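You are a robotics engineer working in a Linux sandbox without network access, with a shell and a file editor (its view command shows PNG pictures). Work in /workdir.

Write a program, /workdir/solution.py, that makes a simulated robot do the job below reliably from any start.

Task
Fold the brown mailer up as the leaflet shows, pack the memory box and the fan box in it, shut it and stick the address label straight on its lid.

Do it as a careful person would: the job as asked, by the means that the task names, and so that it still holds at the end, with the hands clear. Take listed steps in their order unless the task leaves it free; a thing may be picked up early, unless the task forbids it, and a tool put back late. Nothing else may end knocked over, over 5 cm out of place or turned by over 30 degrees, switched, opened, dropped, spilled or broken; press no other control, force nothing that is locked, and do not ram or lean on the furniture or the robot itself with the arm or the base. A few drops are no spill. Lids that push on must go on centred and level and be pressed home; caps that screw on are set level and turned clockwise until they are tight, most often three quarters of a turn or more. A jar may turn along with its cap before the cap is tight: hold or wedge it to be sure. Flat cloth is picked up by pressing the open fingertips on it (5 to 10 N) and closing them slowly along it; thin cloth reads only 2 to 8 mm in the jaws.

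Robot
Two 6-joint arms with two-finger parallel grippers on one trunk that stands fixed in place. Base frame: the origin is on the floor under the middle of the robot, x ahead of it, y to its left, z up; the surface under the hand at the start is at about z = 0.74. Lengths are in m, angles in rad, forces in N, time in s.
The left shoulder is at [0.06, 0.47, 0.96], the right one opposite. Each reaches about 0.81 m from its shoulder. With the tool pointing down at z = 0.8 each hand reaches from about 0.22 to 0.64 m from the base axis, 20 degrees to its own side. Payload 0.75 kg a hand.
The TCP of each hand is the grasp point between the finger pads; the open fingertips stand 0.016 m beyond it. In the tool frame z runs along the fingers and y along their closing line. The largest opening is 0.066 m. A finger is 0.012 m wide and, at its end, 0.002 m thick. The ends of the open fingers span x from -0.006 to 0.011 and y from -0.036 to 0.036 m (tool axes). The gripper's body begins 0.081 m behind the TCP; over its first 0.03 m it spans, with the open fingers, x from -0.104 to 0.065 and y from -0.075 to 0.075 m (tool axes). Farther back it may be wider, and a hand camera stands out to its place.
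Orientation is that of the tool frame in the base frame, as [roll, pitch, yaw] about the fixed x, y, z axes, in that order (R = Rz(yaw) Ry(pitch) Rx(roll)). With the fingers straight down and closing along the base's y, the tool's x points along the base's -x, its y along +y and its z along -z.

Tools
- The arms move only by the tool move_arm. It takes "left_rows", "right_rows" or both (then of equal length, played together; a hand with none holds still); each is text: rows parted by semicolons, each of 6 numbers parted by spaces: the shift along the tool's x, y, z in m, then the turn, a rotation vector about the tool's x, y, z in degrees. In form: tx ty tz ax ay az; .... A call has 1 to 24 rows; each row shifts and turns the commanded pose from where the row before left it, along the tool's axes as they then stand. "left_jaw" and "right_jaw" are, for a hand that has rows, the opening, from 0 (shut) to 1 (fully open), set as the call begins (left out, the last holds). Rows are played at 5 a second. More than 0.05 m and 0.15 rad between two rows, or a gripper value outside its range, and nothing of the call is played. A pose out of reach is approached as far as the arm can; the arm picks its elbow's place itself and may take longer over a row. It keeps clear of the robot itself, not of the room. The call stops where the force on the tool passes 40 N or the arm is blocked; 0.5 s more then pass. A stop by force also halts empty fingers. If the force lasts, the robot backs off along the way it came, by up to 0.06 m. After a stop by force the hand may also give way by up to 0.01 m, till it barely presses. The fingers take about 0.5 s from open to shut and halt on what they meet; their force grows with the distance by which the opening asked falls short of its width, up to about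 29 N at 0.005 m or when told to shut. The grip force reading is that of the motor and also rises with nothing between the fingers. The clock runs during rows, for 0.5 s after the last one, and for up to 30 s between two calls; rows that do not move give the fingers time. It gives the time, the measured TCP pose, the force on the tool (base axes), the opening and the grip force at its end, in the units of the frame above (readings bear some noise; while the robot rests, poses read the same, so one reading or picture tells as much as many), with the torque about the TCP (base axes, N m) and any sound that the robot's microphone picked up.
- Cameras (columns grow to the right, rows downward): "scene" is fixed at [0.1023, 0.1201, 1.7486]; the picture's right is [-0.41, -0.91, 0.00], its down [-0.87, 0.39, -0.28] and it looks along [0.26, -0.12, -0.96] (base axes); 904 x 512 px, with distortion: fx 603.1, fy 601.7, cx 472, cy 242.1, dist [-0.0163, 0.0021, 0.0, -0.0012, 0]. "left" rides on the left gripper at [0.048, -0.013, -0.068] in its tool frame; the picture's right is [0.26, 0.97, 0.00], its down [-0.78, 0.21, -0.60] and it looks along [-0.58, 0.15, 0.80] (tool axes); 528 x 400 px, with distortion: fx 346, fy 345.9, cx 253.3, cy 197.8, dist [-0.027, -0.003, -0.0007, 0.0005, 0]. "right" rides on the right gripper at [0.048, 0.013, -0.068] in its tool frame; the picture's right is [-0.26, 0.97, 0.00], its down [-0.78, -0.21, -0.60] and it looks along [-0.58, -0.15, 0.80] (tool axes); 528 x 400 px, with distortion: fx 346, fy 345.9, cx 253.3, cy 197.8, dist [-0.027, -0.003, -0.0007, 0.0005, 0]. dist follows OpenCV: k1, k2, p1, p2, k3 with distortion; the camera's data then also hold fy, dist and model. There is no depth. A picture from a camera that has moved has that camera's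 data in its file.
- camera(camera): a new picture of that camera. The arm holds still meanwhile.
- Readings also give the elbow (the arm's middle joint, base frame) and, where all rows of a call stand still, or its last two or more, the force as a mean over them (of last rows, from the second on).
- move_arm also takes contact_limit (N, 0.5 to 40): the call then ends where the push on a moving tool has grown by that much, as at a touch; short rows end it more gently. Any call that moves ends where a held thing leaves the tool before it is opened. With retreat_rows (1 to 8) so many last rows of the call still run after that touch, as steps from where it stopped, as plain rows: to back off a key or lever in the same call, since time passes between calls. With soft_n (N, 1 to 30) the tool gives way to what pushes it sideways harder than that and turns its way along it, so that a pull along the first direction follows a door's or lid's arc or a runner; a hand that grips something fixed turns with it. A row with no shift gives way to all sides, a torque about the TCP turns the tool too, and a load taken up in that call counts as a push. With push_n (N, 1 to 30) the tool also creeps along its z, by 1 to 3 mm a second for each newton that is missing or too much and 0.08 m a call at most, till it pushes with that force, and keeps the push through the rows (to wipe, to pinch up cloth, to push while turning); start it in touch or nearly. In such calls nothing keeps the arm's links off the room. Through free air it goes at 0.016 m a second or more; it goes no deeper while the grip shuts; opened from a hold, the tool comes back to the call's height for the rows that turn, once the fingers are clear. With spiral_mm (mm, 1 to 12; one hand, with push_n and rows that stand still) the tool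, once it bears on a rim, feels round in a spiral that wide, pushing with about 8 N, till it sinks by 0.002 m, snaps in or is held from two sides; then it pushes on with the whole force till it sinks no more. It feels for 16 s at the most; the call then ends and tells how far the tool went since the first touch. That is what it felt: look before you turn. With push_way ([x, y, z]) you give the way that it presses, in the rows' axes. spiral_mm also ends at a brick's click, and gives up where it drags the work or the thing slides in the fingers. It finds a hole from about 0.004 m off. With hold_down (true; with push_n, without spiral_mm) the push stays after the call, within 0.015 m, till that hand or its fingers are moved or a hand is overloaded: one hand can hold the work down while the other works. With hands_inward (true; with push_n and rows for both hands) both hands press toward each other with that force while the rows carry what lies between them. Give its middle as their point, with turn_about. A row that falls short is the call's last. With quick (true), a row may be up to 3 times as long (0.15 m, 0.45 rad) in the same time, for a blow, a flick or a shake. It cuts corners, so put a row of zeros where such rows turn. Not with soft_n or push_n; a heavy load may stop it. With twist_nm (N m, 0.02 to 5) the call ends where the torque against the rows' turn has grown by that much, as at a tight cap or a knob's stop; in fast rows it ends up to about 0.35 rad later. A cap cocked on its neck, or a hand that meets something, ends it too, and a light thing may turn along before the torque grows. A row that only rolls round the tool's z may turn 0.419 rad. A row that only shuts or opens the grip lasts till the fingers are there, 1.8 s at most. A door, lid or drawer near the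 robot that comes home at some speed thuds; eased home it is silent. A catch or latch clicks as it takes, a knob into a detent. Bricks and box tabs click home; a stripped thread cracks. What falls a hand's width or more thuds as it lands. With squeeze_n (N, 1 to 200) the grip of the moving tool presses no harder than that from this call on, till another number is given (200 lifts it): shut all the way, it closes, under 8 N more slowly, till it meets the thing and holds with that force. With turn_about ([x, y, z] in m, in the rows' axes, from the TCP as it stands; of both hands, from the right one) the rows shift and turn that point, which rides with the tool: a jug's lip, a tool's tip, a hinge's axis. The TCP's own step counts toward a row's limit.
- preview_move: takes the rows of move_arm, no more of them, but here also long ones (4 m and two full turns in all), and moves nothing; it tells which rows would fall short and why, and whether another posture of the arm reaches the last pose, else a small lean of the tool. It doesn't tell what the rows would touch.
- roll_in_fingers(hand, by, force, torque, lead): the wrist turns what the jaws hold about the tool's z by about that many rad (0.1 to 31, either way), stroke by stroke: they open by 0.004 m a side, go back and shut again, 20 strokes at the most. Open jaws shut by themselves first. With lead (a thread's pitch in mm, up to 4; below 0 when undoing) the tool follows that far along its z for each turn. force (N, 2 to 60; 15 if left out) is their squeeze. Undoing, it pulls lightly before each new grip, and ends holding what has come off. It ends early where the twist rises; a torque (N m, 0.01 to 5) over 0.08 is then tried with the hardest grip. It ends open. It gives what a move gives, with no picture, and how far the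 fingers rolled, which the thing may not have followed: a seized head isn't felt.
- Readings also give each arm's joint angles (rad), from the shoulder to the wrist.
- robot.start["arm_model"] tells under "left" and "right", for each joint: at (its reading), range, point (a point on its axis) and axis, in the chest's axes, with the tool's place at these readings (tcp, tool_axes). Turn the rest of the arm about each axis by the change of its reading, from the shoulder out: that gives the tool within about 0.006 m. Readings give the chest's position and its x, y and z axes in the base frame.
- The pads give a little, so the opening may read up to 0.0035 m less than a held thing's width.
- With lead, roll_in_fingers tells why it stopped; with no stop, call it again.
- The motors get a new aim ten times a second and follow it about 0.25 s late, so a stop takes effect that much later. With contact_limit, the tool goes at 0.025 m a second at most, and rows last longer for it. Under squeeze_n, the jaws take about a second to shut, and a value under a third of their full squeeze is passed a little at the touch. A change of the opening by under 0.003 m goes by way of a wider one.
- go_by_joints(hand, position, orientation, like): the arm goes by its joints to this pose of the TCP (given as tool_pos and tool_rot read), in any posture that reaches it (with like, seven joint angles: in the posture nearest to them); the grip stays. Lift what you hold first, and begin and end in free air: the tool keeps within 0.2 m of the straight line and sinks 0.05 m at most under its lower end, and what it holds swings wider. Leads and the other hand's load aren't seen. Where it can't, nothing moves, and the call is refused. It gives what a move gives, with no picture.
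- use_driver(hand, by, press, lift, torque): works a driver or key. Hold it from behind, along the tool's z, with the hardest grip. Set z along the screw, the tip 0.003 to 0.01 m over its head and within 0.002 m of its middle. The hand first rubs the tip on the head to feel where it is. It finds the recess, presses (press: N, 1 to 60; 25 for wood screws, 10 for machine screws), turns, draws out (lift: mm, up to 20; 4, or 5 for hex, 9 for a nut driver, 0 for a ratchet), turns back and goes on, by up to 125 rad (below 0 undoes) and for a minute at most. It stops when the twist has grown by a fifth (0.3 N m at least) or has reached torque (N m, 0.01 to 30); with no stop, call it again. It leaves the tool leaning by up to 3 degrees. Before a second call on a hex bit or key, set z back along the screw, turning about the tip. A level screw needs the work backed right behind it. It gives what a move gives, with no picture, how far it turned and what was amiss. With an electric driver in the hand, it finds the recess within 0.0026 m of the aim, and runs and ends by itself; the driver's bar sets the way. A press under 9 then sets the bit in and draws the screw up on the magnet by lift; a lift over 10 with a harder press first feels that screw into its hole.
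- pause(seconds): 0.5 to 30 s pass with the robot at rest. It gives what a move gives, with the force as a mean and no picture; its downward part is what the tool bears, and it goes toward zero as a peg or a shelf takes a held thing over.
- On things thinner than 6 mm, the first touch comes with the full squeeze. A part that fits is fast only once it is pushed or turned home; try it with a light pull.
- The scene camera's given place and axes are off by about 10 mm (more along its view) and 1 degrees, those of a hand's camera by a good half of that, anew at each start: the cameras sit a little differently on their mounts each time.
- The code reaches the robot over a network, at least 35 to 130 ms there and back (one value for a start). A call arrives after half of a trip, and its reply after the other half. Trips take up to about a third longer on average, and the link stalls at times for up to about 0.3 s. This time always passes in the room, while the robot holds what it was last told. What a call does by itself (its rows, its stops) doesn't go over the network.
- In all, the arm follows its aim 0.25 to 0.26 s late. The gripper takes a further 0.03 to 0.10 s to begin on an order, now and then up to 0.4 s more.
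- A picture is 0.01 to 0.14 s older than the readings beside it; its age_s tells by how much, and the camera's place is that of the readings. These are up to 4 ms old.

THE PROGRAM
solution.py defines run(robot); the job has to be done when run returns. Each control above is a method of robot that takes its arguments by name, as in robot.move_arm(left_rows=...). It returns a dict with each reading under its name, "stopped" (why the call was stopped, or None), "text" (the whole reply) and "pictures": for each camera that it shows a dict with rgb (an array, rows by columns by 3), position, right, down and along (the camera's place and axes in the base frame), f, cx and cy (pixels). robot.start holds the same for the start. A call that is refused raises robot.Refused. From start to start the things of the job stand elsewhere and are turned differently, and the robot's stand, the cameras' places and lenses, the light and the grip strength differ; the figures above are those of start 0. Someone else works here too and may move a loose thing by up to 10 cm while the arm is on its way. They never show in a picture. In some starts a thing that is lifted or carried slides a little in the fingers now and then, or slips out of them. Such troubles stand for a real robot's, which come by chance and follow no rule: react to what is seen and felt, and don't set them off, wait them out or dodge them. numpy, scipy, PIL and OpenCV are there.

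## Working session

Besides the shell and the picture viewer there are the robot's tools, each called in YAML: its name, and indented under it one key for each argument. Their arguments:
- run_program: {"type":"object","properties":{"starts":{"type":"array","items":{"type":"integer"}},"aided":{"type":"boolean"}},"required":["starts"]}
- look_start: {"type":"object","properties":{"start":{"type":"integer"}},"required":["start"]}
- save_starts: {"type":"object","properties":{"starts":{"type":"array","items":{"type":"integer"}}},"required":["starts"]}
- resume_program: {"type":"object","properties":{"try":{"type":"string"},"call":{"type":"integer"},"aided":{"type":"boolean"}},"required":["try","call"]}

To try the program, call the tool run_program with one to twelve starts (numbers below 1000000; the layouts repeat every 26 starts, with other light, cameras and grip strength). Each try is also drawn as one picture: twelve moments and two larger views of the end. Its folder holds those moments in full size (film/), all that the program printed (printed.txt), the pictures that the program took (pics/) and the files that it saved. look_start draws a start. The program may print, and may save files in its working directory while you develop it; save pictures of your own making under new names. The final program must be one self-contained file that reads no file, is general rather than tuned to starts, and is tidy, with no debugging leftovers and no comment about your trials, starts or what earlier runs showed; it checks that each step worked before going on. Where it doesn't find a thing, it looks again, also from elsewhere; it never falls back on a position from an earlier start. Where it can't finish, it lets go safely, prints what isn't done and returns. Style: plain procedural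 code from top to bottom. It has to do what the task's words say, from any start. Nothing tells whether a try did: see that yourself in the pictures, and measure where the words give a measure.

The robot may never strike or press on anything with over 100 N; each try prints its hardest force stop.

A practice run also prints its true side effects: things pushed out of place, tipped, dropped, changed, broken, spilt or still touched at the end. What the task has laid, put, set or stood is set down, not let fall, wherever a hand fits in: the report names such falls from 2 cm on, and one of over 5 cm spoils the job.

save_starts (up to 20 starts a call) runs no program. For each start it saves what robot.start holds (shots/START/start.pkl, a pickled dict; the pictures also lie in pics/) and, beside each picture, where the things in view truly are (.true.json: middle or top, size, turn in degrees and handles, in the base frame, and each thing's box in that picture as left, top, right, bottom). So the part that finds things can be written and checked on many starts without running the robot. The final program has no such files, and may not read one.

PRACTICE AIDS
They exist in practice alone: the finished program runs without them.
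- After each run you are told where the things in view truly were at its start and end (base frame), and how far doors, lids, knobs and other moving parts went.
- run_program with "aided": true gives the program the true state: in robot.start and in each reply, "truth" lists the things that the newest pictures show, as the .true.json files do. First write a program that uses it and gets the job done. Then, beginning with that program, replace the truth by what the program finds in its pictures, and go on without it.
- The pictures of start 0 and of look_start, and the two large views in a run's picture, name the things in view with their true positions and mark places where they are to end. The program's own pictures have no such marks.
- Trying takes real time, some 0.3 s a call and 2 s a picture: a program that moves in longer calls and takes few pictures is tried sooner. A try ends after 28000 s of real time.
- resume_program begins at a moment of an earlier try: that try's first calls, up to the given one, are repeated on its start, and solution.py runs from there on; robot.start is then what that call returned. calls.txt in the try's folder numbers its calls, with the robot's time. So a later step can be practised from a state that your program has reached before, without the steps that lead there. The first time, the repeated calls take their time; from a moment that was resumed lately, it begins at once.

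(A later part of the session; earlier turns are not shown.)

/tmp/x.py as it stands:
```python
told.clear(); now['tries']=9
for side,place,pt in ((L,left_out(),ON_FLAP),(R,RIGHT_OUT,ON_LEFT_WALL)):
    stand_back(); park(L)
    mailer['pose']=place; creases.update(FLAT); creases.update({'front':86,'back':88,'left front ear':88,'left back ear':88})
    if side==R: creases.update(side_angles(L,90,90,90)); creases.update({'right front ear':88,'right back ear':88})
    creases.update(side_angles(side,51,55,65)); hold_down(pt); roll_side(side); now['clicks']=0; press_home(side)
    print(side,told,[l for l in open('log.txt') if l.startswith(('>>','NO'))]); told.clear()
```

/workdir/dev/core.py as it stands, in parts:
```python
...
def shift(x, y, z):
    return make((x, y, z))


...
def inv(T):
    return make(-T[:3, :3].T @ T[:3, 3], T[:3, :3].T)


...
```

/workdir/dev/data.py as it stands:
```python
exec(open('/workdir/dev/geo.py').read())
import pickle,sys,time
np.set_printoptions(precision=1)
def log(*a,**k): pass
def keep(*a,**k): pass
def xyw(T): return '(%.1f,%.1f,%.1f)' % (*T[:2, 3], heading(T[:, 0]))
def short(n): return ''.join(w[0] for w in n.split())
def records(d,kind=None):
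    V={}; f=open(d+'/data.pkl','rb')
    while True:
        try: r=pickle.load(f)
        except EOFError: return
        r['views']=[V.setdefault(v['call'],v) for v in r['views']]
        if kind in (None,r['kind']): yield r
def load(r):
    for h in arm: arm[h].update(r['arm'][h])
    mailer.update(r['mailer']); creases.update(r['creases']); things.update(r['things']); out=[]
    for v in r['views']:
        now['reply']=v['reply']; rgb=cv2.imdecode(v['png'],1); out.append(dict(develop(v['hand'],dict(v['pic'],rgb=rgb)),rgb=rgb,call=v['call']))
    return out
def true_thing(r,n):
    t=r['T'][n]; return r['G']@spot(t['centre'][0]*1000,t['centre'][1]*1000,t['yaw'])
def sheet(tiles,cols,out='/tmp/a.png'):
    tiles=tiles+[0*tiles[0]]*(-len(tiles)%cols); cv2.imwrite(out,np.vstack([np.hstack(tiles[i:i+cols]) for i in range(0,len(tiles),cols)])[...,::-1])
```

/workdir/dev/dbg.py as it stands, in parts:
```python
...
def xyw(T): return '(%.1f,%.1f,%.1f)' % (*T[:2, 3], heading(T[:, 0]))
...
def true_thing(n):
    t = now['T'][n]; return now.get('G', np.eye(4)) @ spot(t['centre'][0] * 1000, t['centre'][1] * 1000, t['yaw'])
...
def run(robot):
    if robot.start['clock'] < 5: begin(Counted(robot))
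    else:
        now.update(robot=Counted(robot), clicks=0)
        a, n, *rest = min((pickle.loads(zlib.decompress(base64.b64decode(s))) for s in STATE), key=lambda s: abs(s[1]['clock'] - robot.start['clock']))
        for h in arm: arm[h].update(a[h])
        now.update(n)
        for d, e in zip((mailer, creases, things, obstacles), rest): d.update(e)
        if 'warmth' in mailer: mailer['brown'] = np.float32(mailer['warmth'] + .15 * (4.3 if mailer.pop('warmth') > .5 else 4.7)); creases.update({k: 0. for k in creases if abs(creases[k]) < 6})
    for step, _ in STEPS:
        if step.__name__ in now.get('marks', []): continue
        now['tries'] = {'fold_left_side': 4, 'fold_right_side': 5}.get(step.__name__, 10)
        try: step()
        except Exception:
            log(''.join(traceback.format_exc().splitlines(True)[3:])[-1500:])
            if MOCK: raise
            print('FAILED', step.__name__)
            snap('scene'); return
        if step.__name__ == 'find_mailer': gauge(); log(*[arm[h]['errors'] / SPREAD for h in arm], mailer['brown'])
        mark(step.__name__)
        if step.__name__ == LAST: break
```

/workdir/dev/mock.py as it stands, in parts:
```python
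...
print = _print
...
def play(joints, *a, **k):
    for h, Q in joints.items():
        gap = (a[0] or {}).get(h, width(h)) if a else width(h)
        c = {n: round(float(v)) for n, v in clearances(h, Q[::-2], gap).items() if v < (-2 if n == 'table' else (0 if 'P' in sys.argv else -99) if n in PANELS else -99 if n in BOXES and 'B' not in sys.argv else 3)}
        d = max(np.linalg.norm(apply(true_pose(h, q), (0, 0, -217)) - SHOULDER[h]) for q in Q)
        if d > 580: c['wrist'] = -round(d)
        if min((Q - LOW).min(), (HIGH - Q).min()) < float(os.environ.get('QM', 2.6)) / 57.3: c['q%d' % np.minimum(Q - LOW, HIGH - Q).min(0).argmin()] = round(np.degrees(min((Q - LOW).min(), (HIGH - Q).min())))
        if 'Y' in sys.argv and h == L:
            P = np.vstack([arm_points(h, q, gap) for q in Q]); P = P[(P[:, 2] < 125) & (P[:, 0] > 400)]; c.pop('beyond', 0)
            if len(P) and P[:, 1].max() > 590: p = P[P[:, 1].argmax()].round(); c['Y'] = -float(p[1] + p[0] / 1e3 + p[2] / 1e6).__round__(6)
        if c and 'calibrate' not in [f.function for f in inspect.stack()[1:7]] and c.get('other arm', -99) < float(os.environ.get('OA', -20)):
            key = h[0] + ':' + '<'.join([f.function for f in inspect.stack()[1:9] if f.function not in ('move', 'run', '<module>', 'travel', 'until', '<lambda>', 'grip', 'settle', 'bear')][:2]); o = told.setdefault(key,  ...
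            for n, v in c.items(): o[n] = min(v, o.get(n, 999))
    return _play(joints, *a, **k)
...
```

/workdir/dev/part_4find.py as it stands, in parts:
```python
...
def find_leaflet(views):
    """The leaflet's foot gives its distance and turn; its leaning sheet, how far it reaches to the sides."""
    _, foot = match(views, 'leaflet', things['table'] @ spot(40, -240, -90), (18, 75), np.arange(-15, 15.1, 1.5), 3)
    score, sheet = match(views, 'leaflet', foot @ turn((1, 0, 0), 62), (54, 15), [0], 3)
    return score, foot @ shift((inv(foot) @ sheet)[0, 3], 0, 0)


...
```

```bash
cd /workdir && sed -i "s/v < (-2 if n == 'table'/v < (-2.6 if n == 'table'/" dev/mock.py && cat > /tmp/l.py <<'E'
import sys,glob; sys.path.insert(0,'/workdir/dev')
from data import *
for d in sorted(glob.glob('/workdir/runs/06[57]*')):
  for r in records(d,'thing'):
    if r['name']!='leaflet': continue
    score,P=find_leaflet(load(r))
    print(d[-2:],'%.2f'%score, xyw(inv(true_thing(r,'mailer leaflet')@shift(0,-96,0))@P),end=' | ')
E
python3 /tmp/l.py; sed -i "s/{'fold_left_side': 4, 'fold_right_side': 5}.get(step.__name__, 10)/{'fold_left_side': 6, 'fold_right_side': 6, 'fold_front': 7, 'fold_right_wing': 4}.get(step.__name__, 10)/" dev/dbg.py; dev/b -
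```

```text
52 0.56 (1.2,0.4,-0.2) | 55 0.51 (0.4,0.5,0.8) | 59 0.55 (0.9,1.5,0.1) | 62 0.54 (-0.7,1.5,-0.8) | 64 0.60 (0.8,2.2,-0.6) | 68 0.32 (-2.1,0.1,0.2) | 73 0.47 (-3.3,5.8,-0.5) | 76 0.43 (-1.8,3.8,0.1) | 79 0.55 (3.0,-0.9,-0.1) | 80 0.46 (-0.6,5.5,-0.0) | 80 0.22 (-69.6,5.6,-0.0) | 80 0.40 (2.4,5.5,-0.0) | 82 0.45 (-2.5,1.8,-1.0) | 83 0.47 (1.3,1.9,0.1) | 84 0.55 (0.6,3.4,-0.3) | 85 0.53 (0.3,3.1,0.1) | 86 0.51 (0.2,2.3,1.0) | 87 0.63 (-0.8,4.3,0.1) | 88 0.43 (-1.1,2.2,-0.7) | 89 0.55 (-1.5,1.8,0.5) | 90 0.52 (1.5,1.9,-0.6) | 94 0.49 (-1.8,3.5,0.1) | 02:13:35
```

run_program:
  starts: [79,83,85,94,106,110,112,91,92,93,96,97]
  aided: true

```text
start 79: the program ran to its end; ended at 1576 s after 789 calls; force stops 0; side effects: none; picture: runs/068_start79/film.png
truly, at the start (base frame, m): brown mailer middle [0.364, 0.248, 0.741], turned -72.0 degrees; memory box middle [0.339, -0.088, 0.748], turned -11.0 degrees; brown mailer inside top [0.368, 0.249, 0.743], turned -72.0 degrees; fan box middle [0.404, -0.174, 0.751], turned 10.0 degrees; address label middle [0.389, -0.307, 0.815], turned -99.0 degrees; label feeder middle [0.414, -0.311, 0.777], turned -99.0 degrees; mailer leaflet middle [0.603, -0.158, 0.873], turned -88.0 degrees; brown mailer right inner wall middle [0.428, 0.056, 0.741], turned to 0.0 degrees (shut 90.0, open 0.0); brown mailer right front ear middle [0.316, 0.11, 0.741], turned to -0.0 degrees (shut 90.0, open 0.0); brown mailer front wall middle [0.278, 0.219, 0.741], turned to 0.0 degrees (shut 90.0, open 0.0); brown mailer right outer wall middle [0.404, 0.127, 0.741], turned to -0.0 degrees (shut 90.0, open 0.0); brown mailer right wall top middle [0.416, 0.091, 0.741], turned to 0.0 degrees (shut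 90.0, open 0.0); brown mailer right back ear middle [0.485, 0.167, 0.741], turned to 0.0 degrees (shut 90.0, open 0.0); brown mailer back wall middle [0.45, 0.276, 0.741], turned to -0.0 degrees (shut 90.0, open 0.0); brown mailer left front ear middle [0.243, 0.328, 0.741], turned to -0.0 degrees (shut 90.0, open 0.0); brown mailer left outer wall middle [0.324, 0.368, 0.741], turned to -0.0 degrees (shut 90.0, open 0.0)
truly, at the end (base frame, m): address label middle [0.394, 0.147, 0.809], turned -70.0 degrees; brown mailer lid middle [0.391, 0.168, 0.807], turned to 94.7 degrees (shut 90.0, open 0.0); brown mailer right wall top middle [0.418, 0.082, 0.809], turned to 94.7 degrees (shut 90.0, open 0.0); brown mailer left wall top middle [0.356, 0.251, 0.809], turned to 93.9 degrees (shut 90.0, open 0.0); brown mailer right lid wing middle [0.42, 0.094, 0.782], turned to 95.7 degrees (shut 90.0, open 0.0); label feeder middle [0.414, -0.311, 0.777], turned -99.0 degrees; brown mailer tuck flap middle [0.338, 0.148, 0.774], turned to 84.5 degrees (shut 90.0, open 0.0); brown mailer front wall middle [0.332, 0.146, 0.775], turned to 85.3 degrees (shut 90.0, open 0.0); brown mailer right inner wall middle [0.417, 0.085, 0.775], turned to 84.6 degrees (shut 90.0, open 0.0); brown mailer right front ear middle [0.386, 0.07, 0.776], turned to 89.5 degrees (shut 90.0, open 0.0); brown mailer right outer wall middle [0.42, 0.079, 0.776], turned to 89.6 degrees (shut 90.0, open 0.0); brown mailer back wall middle [0.441, 0.186, 0.776], turned to 87.7 degrees (shut 90.0, open 0.0); brown mailer right back ear middle [0.449, 0.093, 0.775], turned to 89.5 degrees (shut 90.0, open 0.0); brown mailer left lid wing middle [0.365, 0.243, 0.782], turned to 95.1 degrees (shut 90.0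, open 0.0); brown mailer left inner wall middle [0.357, 0.248, 0.776], turned to 85.5 degrees (shut 90.0, open 0.0); brown mailer left front ear middle [0.324, 0.239, 0.776], turned to 89.5 degrees (shut 90.0, open 0.0)
truly, parts that move: brown mailer right inner wall turns from 90 (shut) to 0 (open) degrees: 0 at the start, 0 to 111.2 on the way, 84.6 at the end; brown mailer right front ear turns from 90 (shut) to 0 (open) degrees: -0 at the start, -19.3 to 154.5 on the way, 89.5 at the end; brown mailer front wall turns from 90 (shut) to 0 (open) degrees: 0 at the start, 0 to 145 on the way, 85.3 at the end; brown mailer right outer wall turns from 90 (shut) to 0 (open) degrees: -0 at the start, -0.7 to 90.4 on the way, 89.6 at the end; brown mailer right wall top turns from 90 (shut) to 0 (open) degrees: 0 at the start, -0.4 to 97.5 on the way, 94.7 at the end; brown mailer right back ear turns from 90 (shut) to 0 (open) degrees: 0 at the start, -36.9 to 142.6 on the way, 89.5 at the end; brown mailer back wall turns from 90 (shut) to 0 (open) degrees: -0 at the start, -0.1 to 150.3 on the way, 87.7 at the end; brown mailer left front ear turns from 90 (shut) to 0 (open) degrees: -0 at the start, -19.3 to 141 on the way, 89.5 at the end

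start 83: the program ran to its end; ended at 338 s after 197 calls; force stops 6, the hardest at 40 N; side effects: none; picture: runs/068_start83/film.png
truly, at the start (base frame, m): brown mailer middle [0.384, 0.199, 0.741], turned -90.0 degrees; memory box middle [0.37, -0.095, 0.748], turned 172.0 degrees; brown mailer inside top [0.388, 0.199, 0.743], turned -90.0 degrees; fan box middle [0.366, -0.207, 0.751], turned -177.0 degrees; address label middle [0.323, -0.324, 0.815], turned -87.0 degrees; brown mailer front wall middle [0.294, 0.199, 0.741], turned to 0.0 degrees (shut 90.0, open 0.0); brown mailer back wall middle [0.475, 0.199, 0.741], turned to -0.0 degrees (shut 90.0, open 0.0); brown mailer right outer wall middle [0.384, 0.071, 0.741], turned to -0.0 degrees (shut 90.0, open 0.0); brown mailer left outer wall middle [0.384, 0.326, 0.741], turned to -0.0 degrees (shut 90.0, open 0.0); brown mailer right front ear middle [0.295, 0.084, 0.741], turned to -0.0 degrees (shut 90.0, open 0.0); brown mailer left front ear middle [0.295, 0.314, 0.741], turned to -0.0 degrees (shut 90.0, open 0.0); brown mailer right back ear middle [0.473, 0.084, 0.741], turned to 0.0 degrees (shut 90.0, open 0.0); brown mailer left back ear middle [0.473, 0.314, 0.741], turned to 0.0 degrees (shut 90.0, open 0.0); brown mailer right wall top middle [0.384, 0.034, 0.741], turned to 0.0 degrees (shut 90.0, open 0.0); brown mailer left wall top middle [0.384, 0.364, 0.741], turned to 0.0 degrees (shut 90.0, open 0.0); brown mailer lid middle [0.563, 0.199, 0.741], turned to -0.0 degrees (shut 90.0, open 0.0)
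truly, at the end (base frame, m): brown mailer middle [0.399, 0.284, 0.741], turned -97.0 degrees; memory box middle [0.37, -0.095, 0.748], turned 172.0 degrees; brown mailer inside top [0.403, 0.283, 0.743], turned -97.0 degrees; fan box middle [0.366, -0.207, 0.751], turned -177.0 degrees; address label middle [0.323, -0.324, 0.815], turned -87.0 degrees; label feeder middle [0.349, -0.323, 0.777], turned -87.0 degrees; brown mailer left inner wall middle [0.424, 0.484, 0.742], turned to -0.0 degrees (shut 90.0, open 0.0); brown mailer left wall top middle [0.42, 0.448, 0.742], turned to 0.0 degrees (shut 90.0, open 0.0); brown mailer left outer wall middle [0.415, 0.41, 0.742], turned to 0.3 degrees (shut 90.0, open 0.0); brown mailer left back ear middle [0.502, 0.387, 0.742], turned to 0.7 degrees (shut 90.0, open 0.0); brown mailer left front ear middle [0.325, 0.409, 0.742], turned to 0.3 degrees (shut 90.0, open 0.0); brown mailer left lid wing middle [0.59, 0.368, 0.742], turned to 0.0 degrees (shut 90.0, open 0.0); brown mailer back wall middle [0.489, 0.273, 0.742], turned to 0.0 degrees (shut 90.0, open 0.0); brown mailer front wall middle [0.31, 0.295, 0.742], turned to 0.1 degrees (shut 90.0, open 0.0); brown mailer lid middle [0.577, 0.262, 0.742], turned to 0.0 degrees (shut 90.0, open 0.0); mailer leaflet middle [0.572, -0.164, 0.873], turned -92.0 degrees
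truly, parts that move: brown mailer front wall turns from 90 (shut) to 0 (open) degrees: 0 at the start, 0 to 0.1 on the way, 0.1 at the end; brown mailer back wall turns from 90 (shut) to 0 (open) degrees: -0 at the start, -0 to 0.2 on the way, 0 at the end; brown mailer right outer wall turns from 90 (shut) to 0 (open) degrees: -0 at the start, -0 to 0.5 on the way, 0.2 at the end; brown mailer left outer wall turns from 90 (shut) to 0 (open) degrees: -0 at the start, -0 to 0.5 on the way, 0.3 at the end; brown mailer right front ear turns from 90 (shut) to 0 (open) degrees: -0 at the start, -0 to 0.3 on the way, 0.3 at the end; brown mailer left front ear turns from 90 (shut) to 0 (open) degrees: -0 at the start, -0 to 0.3 on the way, 0.3 at the end; brown mailer right back ear turns from 90 (shut) to 0 (open) degrees: 0 at the start, 0 to 0.1 on the way, 0.1 at the end; brown mailer left back ear turns from 90 (shut) to 0 (open) degrees: 0 at the start, 0 to 0.7 on the way, 0.7 at the end
FAILED fold_front

start 85: the program ran to its end; ended at 1468 s after 749 calls; force stops 0; side effects: none; picture: runs/068_start85/film.png
truly, at the start (base frame, m): brown mailer middle [0.473, 0.372, 0.741], turned -47.0 degrees; memory box middle [0.388, 0.113, 0.748], turned -60.0 degrees; brown mailer inside top [0.476, 0.374, 0.743], turned -47.0 degrees; fan box middle [0.354, -0.068, 0.751], turned 174.0 degrees; address label middle [0.415, -0.206, 0.815], turned -98.0 degrees; label feeder middle [0.44, -0.21, 0.777], turned -98.0 degrees; brown mailer left front ear middle [0.33, 0.394, 0.741], turned to -0.0 degrees (shut 90.0, open 0.0); brown mailer front wall middle [0.408, 0.31, 0.741], turned to 0.0 degrees (shut 90.0, open 0.0); brown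 mailer left outer wall middle [0.386, 0.464, 0.741], turned to -0.0 degrees (shut 90.0, open 0.0); brown mailer left wall top middle [0.36, 0.492, 0.741], turned to 0.0 degrees (shut 90.0, open 0.0); brown mailer left inner wall middle [0.335, 0.518, 0.741], turned to 0.0 degrees (shut 90.0, open 0.0); mailer leaflet middle [0.682, -0.086, 0.873], turned -93.0 degrees; brown mailer left back ear middle [0.459, 0.517, 0.741], turned to 0.0 degrees (shut 90.0, open 0.0); brown mailer right front ear middle [0.488, 0.227, 0.741], turned to -0.0 degrees (shut 90.0, open 0.0); brown mailer back wall middle [0.539, 0.434, 0.741], turned to -0.0 degrees (shut 90.0, open 0.0); brown mailer right outer wall middle [0.561, 0.279, 0.741], turned to -0.0 degrees (shut 90.0, open 0.0)
truly, at the end (base frame, m): address label middle [0.385, 0.151, 0.809], turned -68.0 degrees; brown mailer lid middle [0.38, 0.167, 0.807], turned to 91.3 degrees (shut 90.0, open 0.0); brown mailer left wall top middle [0.345, 0.25, 0.809], turned to 93.7 degrees (shut 90.0, open 0.0); brown mailer right wall top middle [0.414, 0.084, 0.809], turned to 94.7 degrees (shut 90.0, open 0.0); brown mailer front wall middle [0.325, 0.144, 0.775], turned to 85.8 degrees (shut 90.0, open 0.0); brown mailer tuck flap middle [0.33, 0.146, 0.774], turned to 88.3 degrees (shut 90.0, open 0.0); brown mailer right lid wing middle [0.412, 0.094, 0.782], turned to 93.9 degrees (shut 90.0, open 0.0); brown mailer back wall middle [0.431, 0.189, 0.776], turned to 91.1 degrees (shut 90.0, open 0.0); brown mailer left front ear middle [0.313, 0.237, 0.776], turned to 89.5 degrees (shut 90.0, open 0.0); brown mailer left inner wall middle [0.346, 0.247, 0.776], turned to 85.7 degrees (shut 90.0, open 0.0); brown mailer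 left outer wall middle [0.343, 0.253, 0.776], turned to 89.6 degrees (shut 90.0, open 0.0); brown mailer right front ear middle [0.383, 0.071, 0.776], turned to 89.5 degrees (shut 90.0, open 0.0); brown mailer right inner wall middle [0.413, 0.088, 0.775], turned to 84.7 degrees (shut 90.0, open 0.0); brown mailer right outer wall middle [0.416, 0.081, 0.776], turned to 89.6 degrees (shut 90.0, open 0.0); label feeder middle [0.441, -0.21, 0.777], turned -98.0 degrees; mailer leaflet middle [0.682, -0.086, 0.873], turned -93.0 degrees
truly, parts that move: brown mailer left front ear turns from 90 (shut) to 0 (open) degrees: -0 at the start, -19.7 to 140.4 on the way, 89.5 at the end; brown mailer front wall turns from 90 (shut) to 0 (open) degrees: 0 at the start, 0 to 145.2 on the way, 85.8 at the end; brown mailer left outer wall turns from 90 (shut) to 0 (open) degrees: -0 at the start, -0.7 to 90.4 on the way, 89.6 at the end; brown mailer left wall top turns from 90 (shut) to 0 (open) degrees: 0 at the start, -0.9 to 95 on the way, 93.7 at the end; brown mailer left inner wall turns from 90 (shut) to 0 (open) degrees: 0 at the start, 0 to 108.6 on the way, 85.7 at the end; brown mailer left back ear turns from 90 (shut) to 0 (open) degrees: 0 at the start, -44.2 to 145.3 on the way, 89.5 at the end; brown mailer right front ear turns from 90 (shut) to 0 (open) degrees: -0 at the start, -19.7 to 148.3 on the way, 89.5 at the end; brown mailer back wall turns from 90 (shut) to 0 (open) degrees: -0 at the start, -0.1 to 152.2 on the way, 91.1 at the end

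start 94: the program ran to its end; ended at 1339 s after 644 calls; force stops 0; side effects: none; picture: runs/068_start94/film.png
truly, at the start (base frame, m): brown mailer middle [0.454, 0.312, 0.741], turned -78.0 degrees; memory box middle [0.524, -0.037, 0.748], turned 112.0 degrees; brown mailer inside top [0.458, 0.313, 0.743], turned -78.0 degrees; fan box middle [0.369, 0.006, 0.751], turned 124.0 degrees; address label middle [0.476, -0.197, 0.815], turned -104.0 degrees; brown mailer front wall middle [0.366, 0.292, 0.741], turned to 0.0 degrees (shut 90.0, open 0.0); brown mailer right front ear middle [0.392, 0.18, 0.741], turned to -0.0 degrees (shut 90.0, open 0.0); brown mailer right outer wall middle [0.482, 0.187, 0.741], turned to -0.0 degrees (shut 90.0, open 0.0); brown mailer left front ear middle [0.343, 0.405, 0.741], turned to -0.0 degrees (shut 90.0, open 0.0); brown mailer right wall top middle [0.49, 0.151, 0.741], turned to 0.0 degrees (shut 90.0, open 0.0); brown mailer right inner wall middle [0.498, 0.115, 0.741], turned to 0.0 degrees (shut 90.0, open 0.0); brown mailer left outer wall middle [0.427, 0.436, 0.741], turned to -0.0 degrees (shut 90.0, open 0.0); brown mailer back wall middle [0.543, 0.331, 0.741], turned to -0.0 degrees (shut 90.0, open 0.0); brown mailer right back ear middle [0.566, 0.218, 0.741], turned to 0.0 degrees (shut 90.0, open 0.0); brown mailer left wall top middle [0.419, 0.473, 0.741], turned to 0.0 degrees (shut 90.0, open 0.0); brown mailer left back ear middle [0.517, 0.443, 0.741], turned to 0.0 degrees (shut 90.0, open 0.0)
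truly, at the end (base frame, m): brown mailer middle [0.38, 0.242, 0.741], turned -93.0 degrees; memory box middle [0.487, 0.056, 0.748], turned 87.0 degrees; brown mailer inside top [0.384, 0.242, 0.743], turned -93.0 degrees; fan box middle [0.386, 0.02, 0.751], turned -1.0 degrees; address label middle [0.476, -0.197, 0.815], turned -104.0 degrees; brown mailer lid middle [0.446, 0.239, 0.864], turned to -0.3 degrees (shut 90.0, open 0.0); brown mailer tuck flap middle [0.454, 0.238, 0.949], turned to -1.2 degrees (shut 90.0, open 0.0); brown mailer back wall middle [0.439, 0.239, 0.776], turned to 85.3 degrees (shut 90.0, open 0.0); brown mailer front wall middle [0.32, 0.245, 0.775], turned to 85.5 degrees (shut 90.0, open 0.0); mailer leaflet middle [0.689, -0.085, 0.873], turned -90.0 degrees; brown mailer left lid wing middle [0.451, 0.346, 0.864], turned to 0.3 degrees (shut 90.0, open 0.0); brown mailer left wall top middle [0.384, 0.332, 0.809], turned to 94.2 degrees (shut 90.0, open 0.0); brown mailer left outer wall middle [0.384, 0.335, 0.776], turned to 89.6 degrees (shut 90.0, open 0.0); label feeder middle [0.501, -0.204, 0.777], turned -104.0 degrees
truly, parts that move: brown mailer front wall turns from 90 (shut) to 0 (open) degrees: 0 at the start, 0 to 145.4 on the way, 85.5 at the end; brown mailer right front ear turns from 90 (shut) to 0 (open) degrees: -0 at the start, -20 to 151.2 on the way, 89.5 at the end; brown mailer right outer wall turns from 90 (shut) to 0 (open) degrees: -0 at the start, -0.7 to 90.4 on the way, 89.6 at the end; brown mailer left front ear turns from 90 (shut) to 0 (open) degrees: -0 at the start, -20 to 142.5 on the way, 89.5 at the end; brown mailer right wall top turns from 90 (shut) to 0 (open) degrees: 0 at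 the start, -0.4 to 98 on the way, 80.6 at the end; brown mailer right inner wall turns from 90 (shut) to 0 (open) degrees: 0 at the start, 0 to 110.9 on the way, 98.7 at the end; brown mailer left outer wall turns from 90 (shut) to 0 (open) degrees: -0 at the start, -0.9 to 90.4 on the way, 89.6 at the end; brown mailer back wall turns from 90 (shut) to 0 (open) degrees: -0 at the start, -0.1 to 151 on the way, 85.3 at the end
FAILED pack

start 106: the program ran to its end; ended at 1425 s after 704 calls; force stops 0; side effects: none; picture: runs/068_start106/film.png
truly, at the start (base frame, m): brown mailer middle [0.467, 0.465, 0.741], turned -115.0 degrees; memory box middle [0.49, 0.183, 0.748], turned 59.0 degrees; brown mailer inside top [0.471, 0.463, 0.743], turned -115.0 degrees; fan box middle [0.455, 0.036, 0.751], turned 28.0 degrees; address label middle [0.409, -0.125, 0.815], turned -90.0 degrees; brown mailer front wall middle [0.385, 0.503, 0.741], turned to 0.0 degrees (shut 90.0, open 0.0); brown mailer right front ear middle [0.338, 0.398, 0.741], turned to -0.0 degrees (shut 90.0, open 0.0); label feeder middle [0.435, -0.125, 0.777], turned -90.0 degrees; brown mailer right outer wall middle [0.414, 0.349, 0.741], turned to -0.0 degrees (shut 90.0, open 0.0); brown mailer left front ear middle [0.435, 0.607, 0.741], turned to -0.0 degrees (shut 90.0, open 0.0); brown mailer right wall top middle [0.398, 0.315, 0.741], turned to 0.0 degrees (shut 90.0, open 0.0); brown mailer right inner wall middle [0.382, 0.282, 0.741], turned to 0.0 degrees (shut 90.0, open 0.0); brown mailer left outer wall middle [0.521, 0.58, 0.741], turned to -0.0 degrees (shut 90.0, open 0.0); brown mailer back wall middle [0.549, 0.426, 0.741], turned to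 -0.0 degrees (shut 90.0, open 0.0); brown mailer right back ear middle [0.5, 0.323, 0.741], turned to 0.0 degrees (shut 90.0, open 0.0); brown mailer left wall top middle [0.537, 0.614, 0.741], turned to 0.0 degrees (shut 90.0, open 0.0)
truly, at the end (base frame, m): brown mailer middle [0.363, 0.247, 0.741], turned -98.0 degrees; memory box middle [0.522, 0.099, 0.748], turned 113.0 degrees; brown mailer inside top [0.367, 0.246, 0.743], turned -98.0 degrees; fan box middle [0.454, 0.034, 0.751], turned 27.0 degrees; address label middle [0.409, -0.125, 0.815], turned -90.0 degrees; brown mailer right lid wing middle [0.393, 0.162, 0.866], turned to 94.3 degrees (shut 90.0, open 0.0); brown mailer tuck flap middle [0.435, 0.237, 0.949], turned to 0.7 degrees (shut 90.0, open 0.0); brown mailer right wall top middle [0.35, 0.157, 0.81], turned to 80.7 degrees (shut 90.0, open 0.0); brown mailer lid middle [0.429, 0.238, 0.864], turned to 0.4 degrees (shut 90.0, open 0.0); brown mailer right back ear middle [0.384, 0.153, 0.776], turned to 89.5 degrees (shut 90.0, open 0.0); brown mailer right outer wall middle [0.35, 0.154, 0.776], turned to 89.6 degrees (shut 90.0, open 0.0); brown mailer right inner wall middle [0.351, 0.161, 0.777], turned to 98.6 degrees (shut 90.0, open 0.0); brown mailer back wall middle [0.422, 0.238, 0.776], turned to 85.2 degrees (shut 90.0, open 0.0); label feeder middle [0.435, -0.125, 0.777], turned -90.0 degrees; brown mailer front wall middle [0.304, 0.255, 0.775], turned to 85.5 degrees (shut 90.0, open 0.0); brown mailer left lid wing middle [0.443, 0.344, 0.864], turned to 0.3 degrees (shut 90.0, open 0.0)
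truly, parts that move: brown mailer front wall turns from 90 (shut) to 0 (open) degrees: 0 at the start, 0 to 145.6 on the way, 85.5 at the end; brown mailer right front ear turns from 90 (shut) to 0 (open) degrees: -0 at the start, -20.7 to 146.8 on the way, 89.5 at the end; brown mailer right outer wall turns from 90 (shut) to 0 (open) degrees: -0 at the start, -0.8 to 90.4 on the way, 89.6 at the end; brown mailer left front ear turns from 90 (shut) to 0 (open) degrees: -0 at the start, -20.7 to 141.8 on the way, 89.5 at the end; brown mailer right wall top turns from 90 (shut) to 0 (open) degrees: 0 at the start, -0.6 to 98 on the way, 80.7 at the end; brown mailer right inner wall turns from 90 (shut) to 0 (open) degrees: 0 at the start, 0 to 111.3 on the way, 98.6 at the end; brown mailer left outer wall turns from 90 (shut) to 0 (open) degrees: -0 at the start, -0.5 to 90.4 on the way, 89.6 at the end; brown mailer back wall turns from 90 (shut) to 0 (open) degrees: -0 at the start, -0.1 to 151 on the way, 85.2 at the end
FAILED pack

start 110: the program ran to its end; ended at 1733 s after 912 calls; force stops 0; side effects: none; picture: runs/068_start110/film.png
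truly, at the start (base frame, m): brown mailer middle [0.408, 0.241, 0.741], turned -68.0 degrees; memory box middle [0.493, -0.076, 0.748], turned -44.0 degrees; brown mailer inside top [0.412, 0.243, 0.743], turned -68.0 degrees; fan box middle [0.365, -0.134, 0.751], turned 62.0 degrees; address label middle [0.419, -0.286, 0.815], turned -128.0 degrees; label feeder middle [0.439, -0.303, 0.777], turned -128.0 degrees; brown mailer right front ear middle [0.37, 0.101, 0.741], turned to -0.0 degrees (shut 90.0, open 0.0); brown mailer front wall middle [0.325, 0.207, 0.741], turned to 0.0 degrees (shut 90.0, open 0.0); brown mailer right inner wall middle [0.485, 0.055, 0.741], turned to 0.0 degrees (shut 90.0, open 0.0); brown mailer right wall top middle [0.471, 0.089, 0.741], turned to 0.0 degrees (shut 90.0, open 0.0); brown mailer left front ear middle [0.282, 0.314, 0.741], turned to -0.0 degrees (shut 90.0, open 0.0); brown mailer right outer wall middle [0.457, 0.123, 0.741], turned to -0.0 degrees (shut 90.0, open 0.0); brown mailer left outer wall middle [0.36, 0.359, 0.741], turned to -0.0 degrees (shut 90.0, open 0.0); mailer leaflet middle [0.686, -0.152, 0.873], turned -91.0 degrees; brown mailer back wall middle [0.492, 0.276, 0.741], turned to -0.0 degrees (shut 90.0, open 0.0); brown mailer right back ear middle [0.534, 0.169, 0.741], turned to 0.0 degrees (shut 90.0, open 0.0)
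truly, at the end (base frame, m): address label middle [0.4, 0.144, 0.809], turned -73.0 degrees; brown mailer lid middle [0.393, 0.163, 0.807], turned to 94.8 degrees (shut 90.0, open 0.0); brown mailer left wall top middle [0.362, 0.248, 0.809], turned to 94.0 degrees (shut 90.0, open 0.0); brown mailer right wall top middle [0.415, 0.075, 0.809], turned to 94.7 degrees (shut 90.0, open 0.0); brown mailer left lid wing middle [0.37, 0.239, 0.782], turned to 95.5 degrees (shut 90.0, open 0.0); brown mailer tuck flap middle [0.339, 0.146, 0.774], turned to 84.4 degrees (shut 90.0, open 0.0); brown mailer front wall middle [0.332, 0.144, 0.775], turned to 85.6 degrees (shut 90.0, open 0.0); brown mailer back wall middle [0.444, 0.179, 0.776], turned to 87.6 degrees (shut 90.0, open 0.0); brown mailer left inner wall middle [0.363, 0.244, 0.776], turned to 85.4 degrees (shut 90.0, open 0.0); brown mailer right lid wing middle [0.418, 0.086, 0.782], turned to 93.2 degrees (shut 90.0, open 0.0); brown mailer left front ear middle [0.329, 0.237, 0.776], turned to 89.5 degrees (shut 90.0, open 0.0); brown mailer left outer wall middle [0.361, 0.251, 0.776], turned to 89.6 degrees (shut 90.0, open 0.0); brown mailer right inner wall middle [0.414, 0.079, 0.775], turned to 84.7 degrees (shut 90.0, open 0.0); brown mailer right front ear middle [0.383, 0.065, 0.776], turned to 89.5 degrees (shut 90.0, open 0.0); brown mailer right outer wall middle [0.416, 0.072, 0.776], turned to 89.6 degrees (shut 90.0, open 0.0); brown mailer right back ear middle [0.447, 0.085, 0.775], turned to 89.5 degrees (shut 90.0, open 0.0)
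truly, parts that move: brown mailer right front ear turns from 90 (shut) to 0 (open) degrees: -0 at the start, -16.4 to 150.1 on the way, 89.5 at the end; brown mailer front wall turns from 90 (shut) to 0 (open) degrees: 0 at the start, -0.6 to 144 on the way, 85.6 at the end; brown mailer right inner wall turns from 90 (shut) to 0 (open) degrees: 0 at the start, 0 to 112.8 on the way, 84.7 at the end; brown mailer right wall top turns from 90 (shut) to 0 (open) degrees: 0 at the start, -0.5 to 97.8 on the way, 94.7 at the end; brown mailer left front ear turns from 90 (shut) to 0 (open) degrees: -0 at the start, -16.4 to 140.3 on the way, 89.5 at the end; brown mailer right outer wall turns from 90 (shut) to 0 (open) degrees: -0 at the start, -0.6 to 90.4 on the way, 89.6 at the end; brown mailer left outer wall turns from 90 (shut) to 0 (open) degrees: -0 at the start, -0.6 to 90.4 on the way, 89.6 at the end; brown mailer back wall turns from 90 (shut) to 0 (open) degrees: -0 at the start, -0.1 to 149 on the way, 87.6 at the end

start 112: the program ran to its end; ended at 1781 s after 936 calls; force stops 0; side effects: none; picture: runs/068_start112/film.png
truly, at the start (base frame, m): brown mailer middle [0.467, 0.271, 0.741], turned -20.0 degrees; memory box middle [0.332, 0.123, 0.748], turned -8.0 degrees; brown mailer inside top [0.468, 0.275, 0.743], turned -20.0 degrees; fan box middle [0.409, -0.127, 0.751], turned 44.0 degrees; address label middle [0.337, -0.274, 0.815], turned -84.0 degrees; label feeder middle [0.363, -0.271, 0.777], turned -84.0 degrees; brown mailer left front ear middle [0.328, 0.227, 0.741], turned to -0.0 degrees (shut 90.0, open 0.0); mailer leaflet middle [0.603, -0.134, 0.873], turned -92.0 degrees; brown mailer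 left outer wall middle [0.347, 0.315, 0.741], turned to -0.0 degrees (shut 90.0, open 0.0); brown mailer front wall middle [0.436, 0.186, 0.741], turned to 0.0 degrees (shut 90.0, open 0.0); brown mailer left wall top middle [0.312, 0.327, 0.741], turned to 0.0 degrees (shut 90.0, open 0.0); brown mailer left inner wall middle [0.277, 0.34, 0.741], turned to 0.0 degrees (shut 90.0, open 0.0); brown mailer left back ear middle [0.389, 0.394, 0.741], turned to 0.0 degrees (shut 90.0, open 0.0); brown mailer back wall middle [0.498, 0.356, 0.741], turned to -0.0 degrees (shut 90.0, open 0.0); brown mailer right front ear middle [0.544, 0.148, 0.741], turned to -0.0 degrees (shut 90.0, open 0.0); brown mailer right outer wall middle [0.587, 0.227, 0.741], turned to -0.0 degrees (shut 90.0, open 0.0)
truly, at the end (base frame, m): brown mailer middle [0.372, 0.16, 0.741], turned -73.0 degrees; address label middle [0.377, 0.138, 0.809], turned -74.0 degrees; brown mailer lid middle [0.377, 0.161, 0.807], turned to 95.5 degrees (shut 90.0, open 0.0); brown mailer right wall top middle [0.397, 0.073, 0.809], turned to 93.9 degrees (shut 90.0, open 0.0); brown mailer right lid wing middle [0.401, 0.083, 0.782], turned to 91.1 degrees (shut 90.0, open 0.0); label feeder middle [0.363, -0.271, 0.777], turned -84.0 degrees; brown mailer right inner wall middle [0.396, 0.077, 0.776], turned to 85.5 degrees (shut 90.0, open 0.0); brown mailer left wall top middle [0.346, 0.246, 0.809], turned to 92.7 degrees (shut 90.0, open 0.0); brown mailer right outer wall middle [0.398, 0.07, 0.776], turned to 89.6 degrees (shut 90.0, open 0.0); brown mailer right front ear middle [0.365, 0.064, 0.776], turned to 89.5 degrees (shut 90.0, open 0.0); brown mailer tuck flap middle [0.322, 0.145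, 0.774], turned to 83.6 degrees (shut 90.0, open 0.0); brown mailer front wall middle [0.315, 0.143, 0.775], turned to 85.6 degrees (shut 90.0, open 0.0); brown mailer right back ear middle [0.429, 0.083, 0.775], turned to 89.5 degrees (shut 90.0, open 0.0); brown mailer back wall middle [0.428, 0.176, 0.776], turned to 86.9 degrees (shut 90.0, open 0.0); brown mailer left lid wing middle [0.355, 0.238, 0.782], turned to 94.7 degrees (shut 90.0, open 0.0); brown mailer left inner wall middle [0.347, 0.242, 0.776], turned to 86.7 degrees (shut 90.0, open 0.0)
truly, parts that move: brown mailer left front ear turns from 90 (shut) to 0 (open) degrees: -0 at the start, -23.2 to 141.6 on the way, 89.5 at the end; brown mailer left outer wall turns from 90 (shut) to 0 (open) degrees: -0 at the start, -1.6 to 90.5 on the way, 89.6 at the end; brown mailer front wall turns from 90 (shut) to 0 (open) degrees: 0 at the start, 0 to 146.5 on the way, 85.6 at the end; brown mailer left wall top turns from 90 (shut) to 0 (open) degrees: 0 at the start, -0.9 to 94.1 on the way, 92.7 at the end; brown mailer left inner wall turns from 90 (shut) to 0 (open) degrees: 0 at the start, -0.1 to 110.8 on the way, 86.7 at the end; brown mailer left back ear turns from 90 (shut) to 0 (open) degrees: 0 at the start, -23.1 to 141.7 on the way, 89.5 at the end; brown mailer back wall turns from 90 (shut) to 0 (open) degrees: -0 at the start, -0.2 to 146.2 on the way, 86.9 at the end; brown mailer right front ear turns from 90 (shut) to 0 (open) degrees: -0 at the start, -23.2 to 151.1 on the way, 89.5 at the end

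start 91: the program ran to its end; ended at 1712 s after 889 calls; force stops 0; side effects: none; picture: runs/068_start91/film.png
truly, at the start (base frame, m): brown mailer middle [0.327, 0.325, 0.741], turned -94.0 degrees; memory box middle [0.404, 0.026, 0.748], turned -175.0 degrees; brown mailer inside top [0.331, 0.324, 0.743], turned -94.0 degrees; fan box middle [0.343, -0.111, 0.751], turned 111.0 degrees; address label middle [0.437, -0.23, 0.815], turned -91.0 degrees; brown mailer right inner wall middle [0.314, 0.123, 0.741], turned to 0.0 degrees (shut 90.0, open 0.0); brown mailer back wall middle [0.417, 0.319, 0.741], turned to -0.0 degrees (shut 90.0, open 0.0); brown mailer lid middle [0.506, 0.314, 0.741], turned to -0.0 degrees (shut 90.0, open 0.0); brown mailer right wall top middle [0.316, 0.16, 0.741], turned to 0.0 degrees (shut 90.0, open 0.0); brown mailer left back ear middle [0.423, 0.434, 0.741], turned to 0.0 degrees (shut 90.0, open 0.0); brown mailer right back ear middle [0.408, 0.204, 0.741], turned to 0.0 degrees (shut 90.0, open 0.0); label feeder middle [0.463, -0.23, 0.777], turned -91.0 degrees; brown mailer left lid wing middle [0.512, 0.421, 0.741], turned to 0.0 degrees (shut 90.0, open 0.0); brown mailer right lid wing middle [0.499, 0.207, 0.741], turned to 0.0 degrees (shut 90.0, open 0.0); brown mailer left outer wall middle [0.335, 0.452, 0.741], turned to -0.0 degrees (shut 90.0, open 0.0); brown mailer right outer wall middle [0.319, 0.197, 0.741], turned to -0.0 degrees (shut 90.0, open 0.0)
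truly, at the end (base frame, m): address label middle [0.394, 0.135, 0.809], turned -75.0 degrees; brown mailer lid middle [0.389, 0.156, 0.807], turned to 95.5 degrees (shut 90.0, open 0.0); brown mailer right wall top middle [0.409, 0.068, 0.809], turned to 94.7 degrees (shut 90.0, open 0.0); brown mailer left wall top middle [0.36, 0.241, 0.809], turned to 94.5 degrees (shut 90.0, open 0.0); brown mailer back wall middle [0.44, 0.17, 0.776], turned to 86.9 degrees (shut 90.0, open 0.0); brown mailer right lid wing middle [0.412, 0.08, 0.782], turned to 96.1 degrees (shut 90.0, open 0.0); brown mailer left lid wing middle [0.369, 0.233, 0.782], turned to 94.8 degrees (shut 90.0, open 0.0); brown mailer tuck flap middle [0.335, 0.141, 0.774], turned to 83.6 degrees (shut 90.0, open 0.0); brown mailer front wall middle [0.327, 0.138, 0.775], turned to 85.2 degrees (shut 90.0, open 0.0); brown mailer right inner wall middle [0.408, 0.071, 0.775], turned to 84.7 degrees (shut 90.0, open 0.0); brown mailer right back ear middle [0.44, 0.077, 0.775], turned to 89.5 degrees (shut 90.0, open 0.0); brown mailer left inner wall middle [0.361, 0.238, 0.776], turned to 84.9 degrees (shut 90.0, open 0.0); brown mailer right outer wall middle [0.409, 0.064, 0.776], turned to 89.6 degrees (shut 90.0, open 0.0); brown mailer left outer wall middle [0.359, 0.245, 0.776], turned to 89.6 degrees (shut 90.0, open 0.0); brown mailer right front ear middle [0.376, 0.058, 0.776], turned to 89.5 degrees (shut 90.0, open 0.0); brown mailer left front ear middle [0.327, 0.232, 0.776], turned to 89.5 degrees (shut 90.0, open 0.0)
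truly, parts that move: brown mailer right inner wall turns from 90 (shut) to 0 (open) degrees: 0 at the start, 0 to 111.6 on the way, 84.7 at the end; brown mailer back wall turns from 90 (shut) to 0 (open) degrees: -0 at the start, -0 to 148.8 on the way, 86.9 at the end; brown mailer lid turns from 90 (shut) to 0 (open) degrees: -0 at the start, -19.5 to 95.6 on the way, 95.5 at the end; brown mailer right wall top turns from 90 (shut) to 0 (open) degrees: 0 at the start, -0.4 to 95.7 on the way, 94.7 at the end; brown mailer left back ear turns from 90 (shut) to 0 (open) degrees: 0 at the start, -30.3 to 144.2 on the way, 89.5 at the end; brown mailer right back ear turns from 90 (shut) to 0 (open) degrees: 0 at the start, -30.3 to 143.3 on the way, 89.5 at the end; brown mailer left lid wing turns from 90 (shut) to 0 (open) degrees: 0 at the start, -0.7 to 162.8 on the way, 94.8 at the end; brown mailer right lid wing turns from 90 (shut) to 0 (open) degrees: 0 at the start, 0 to 160.9 on the way, 96.1 at the end

start 92: the program ran to its end; ended at 1516 s after 779 calls; force stops 0; side effects: none; picture: runs/068_start92/film.png
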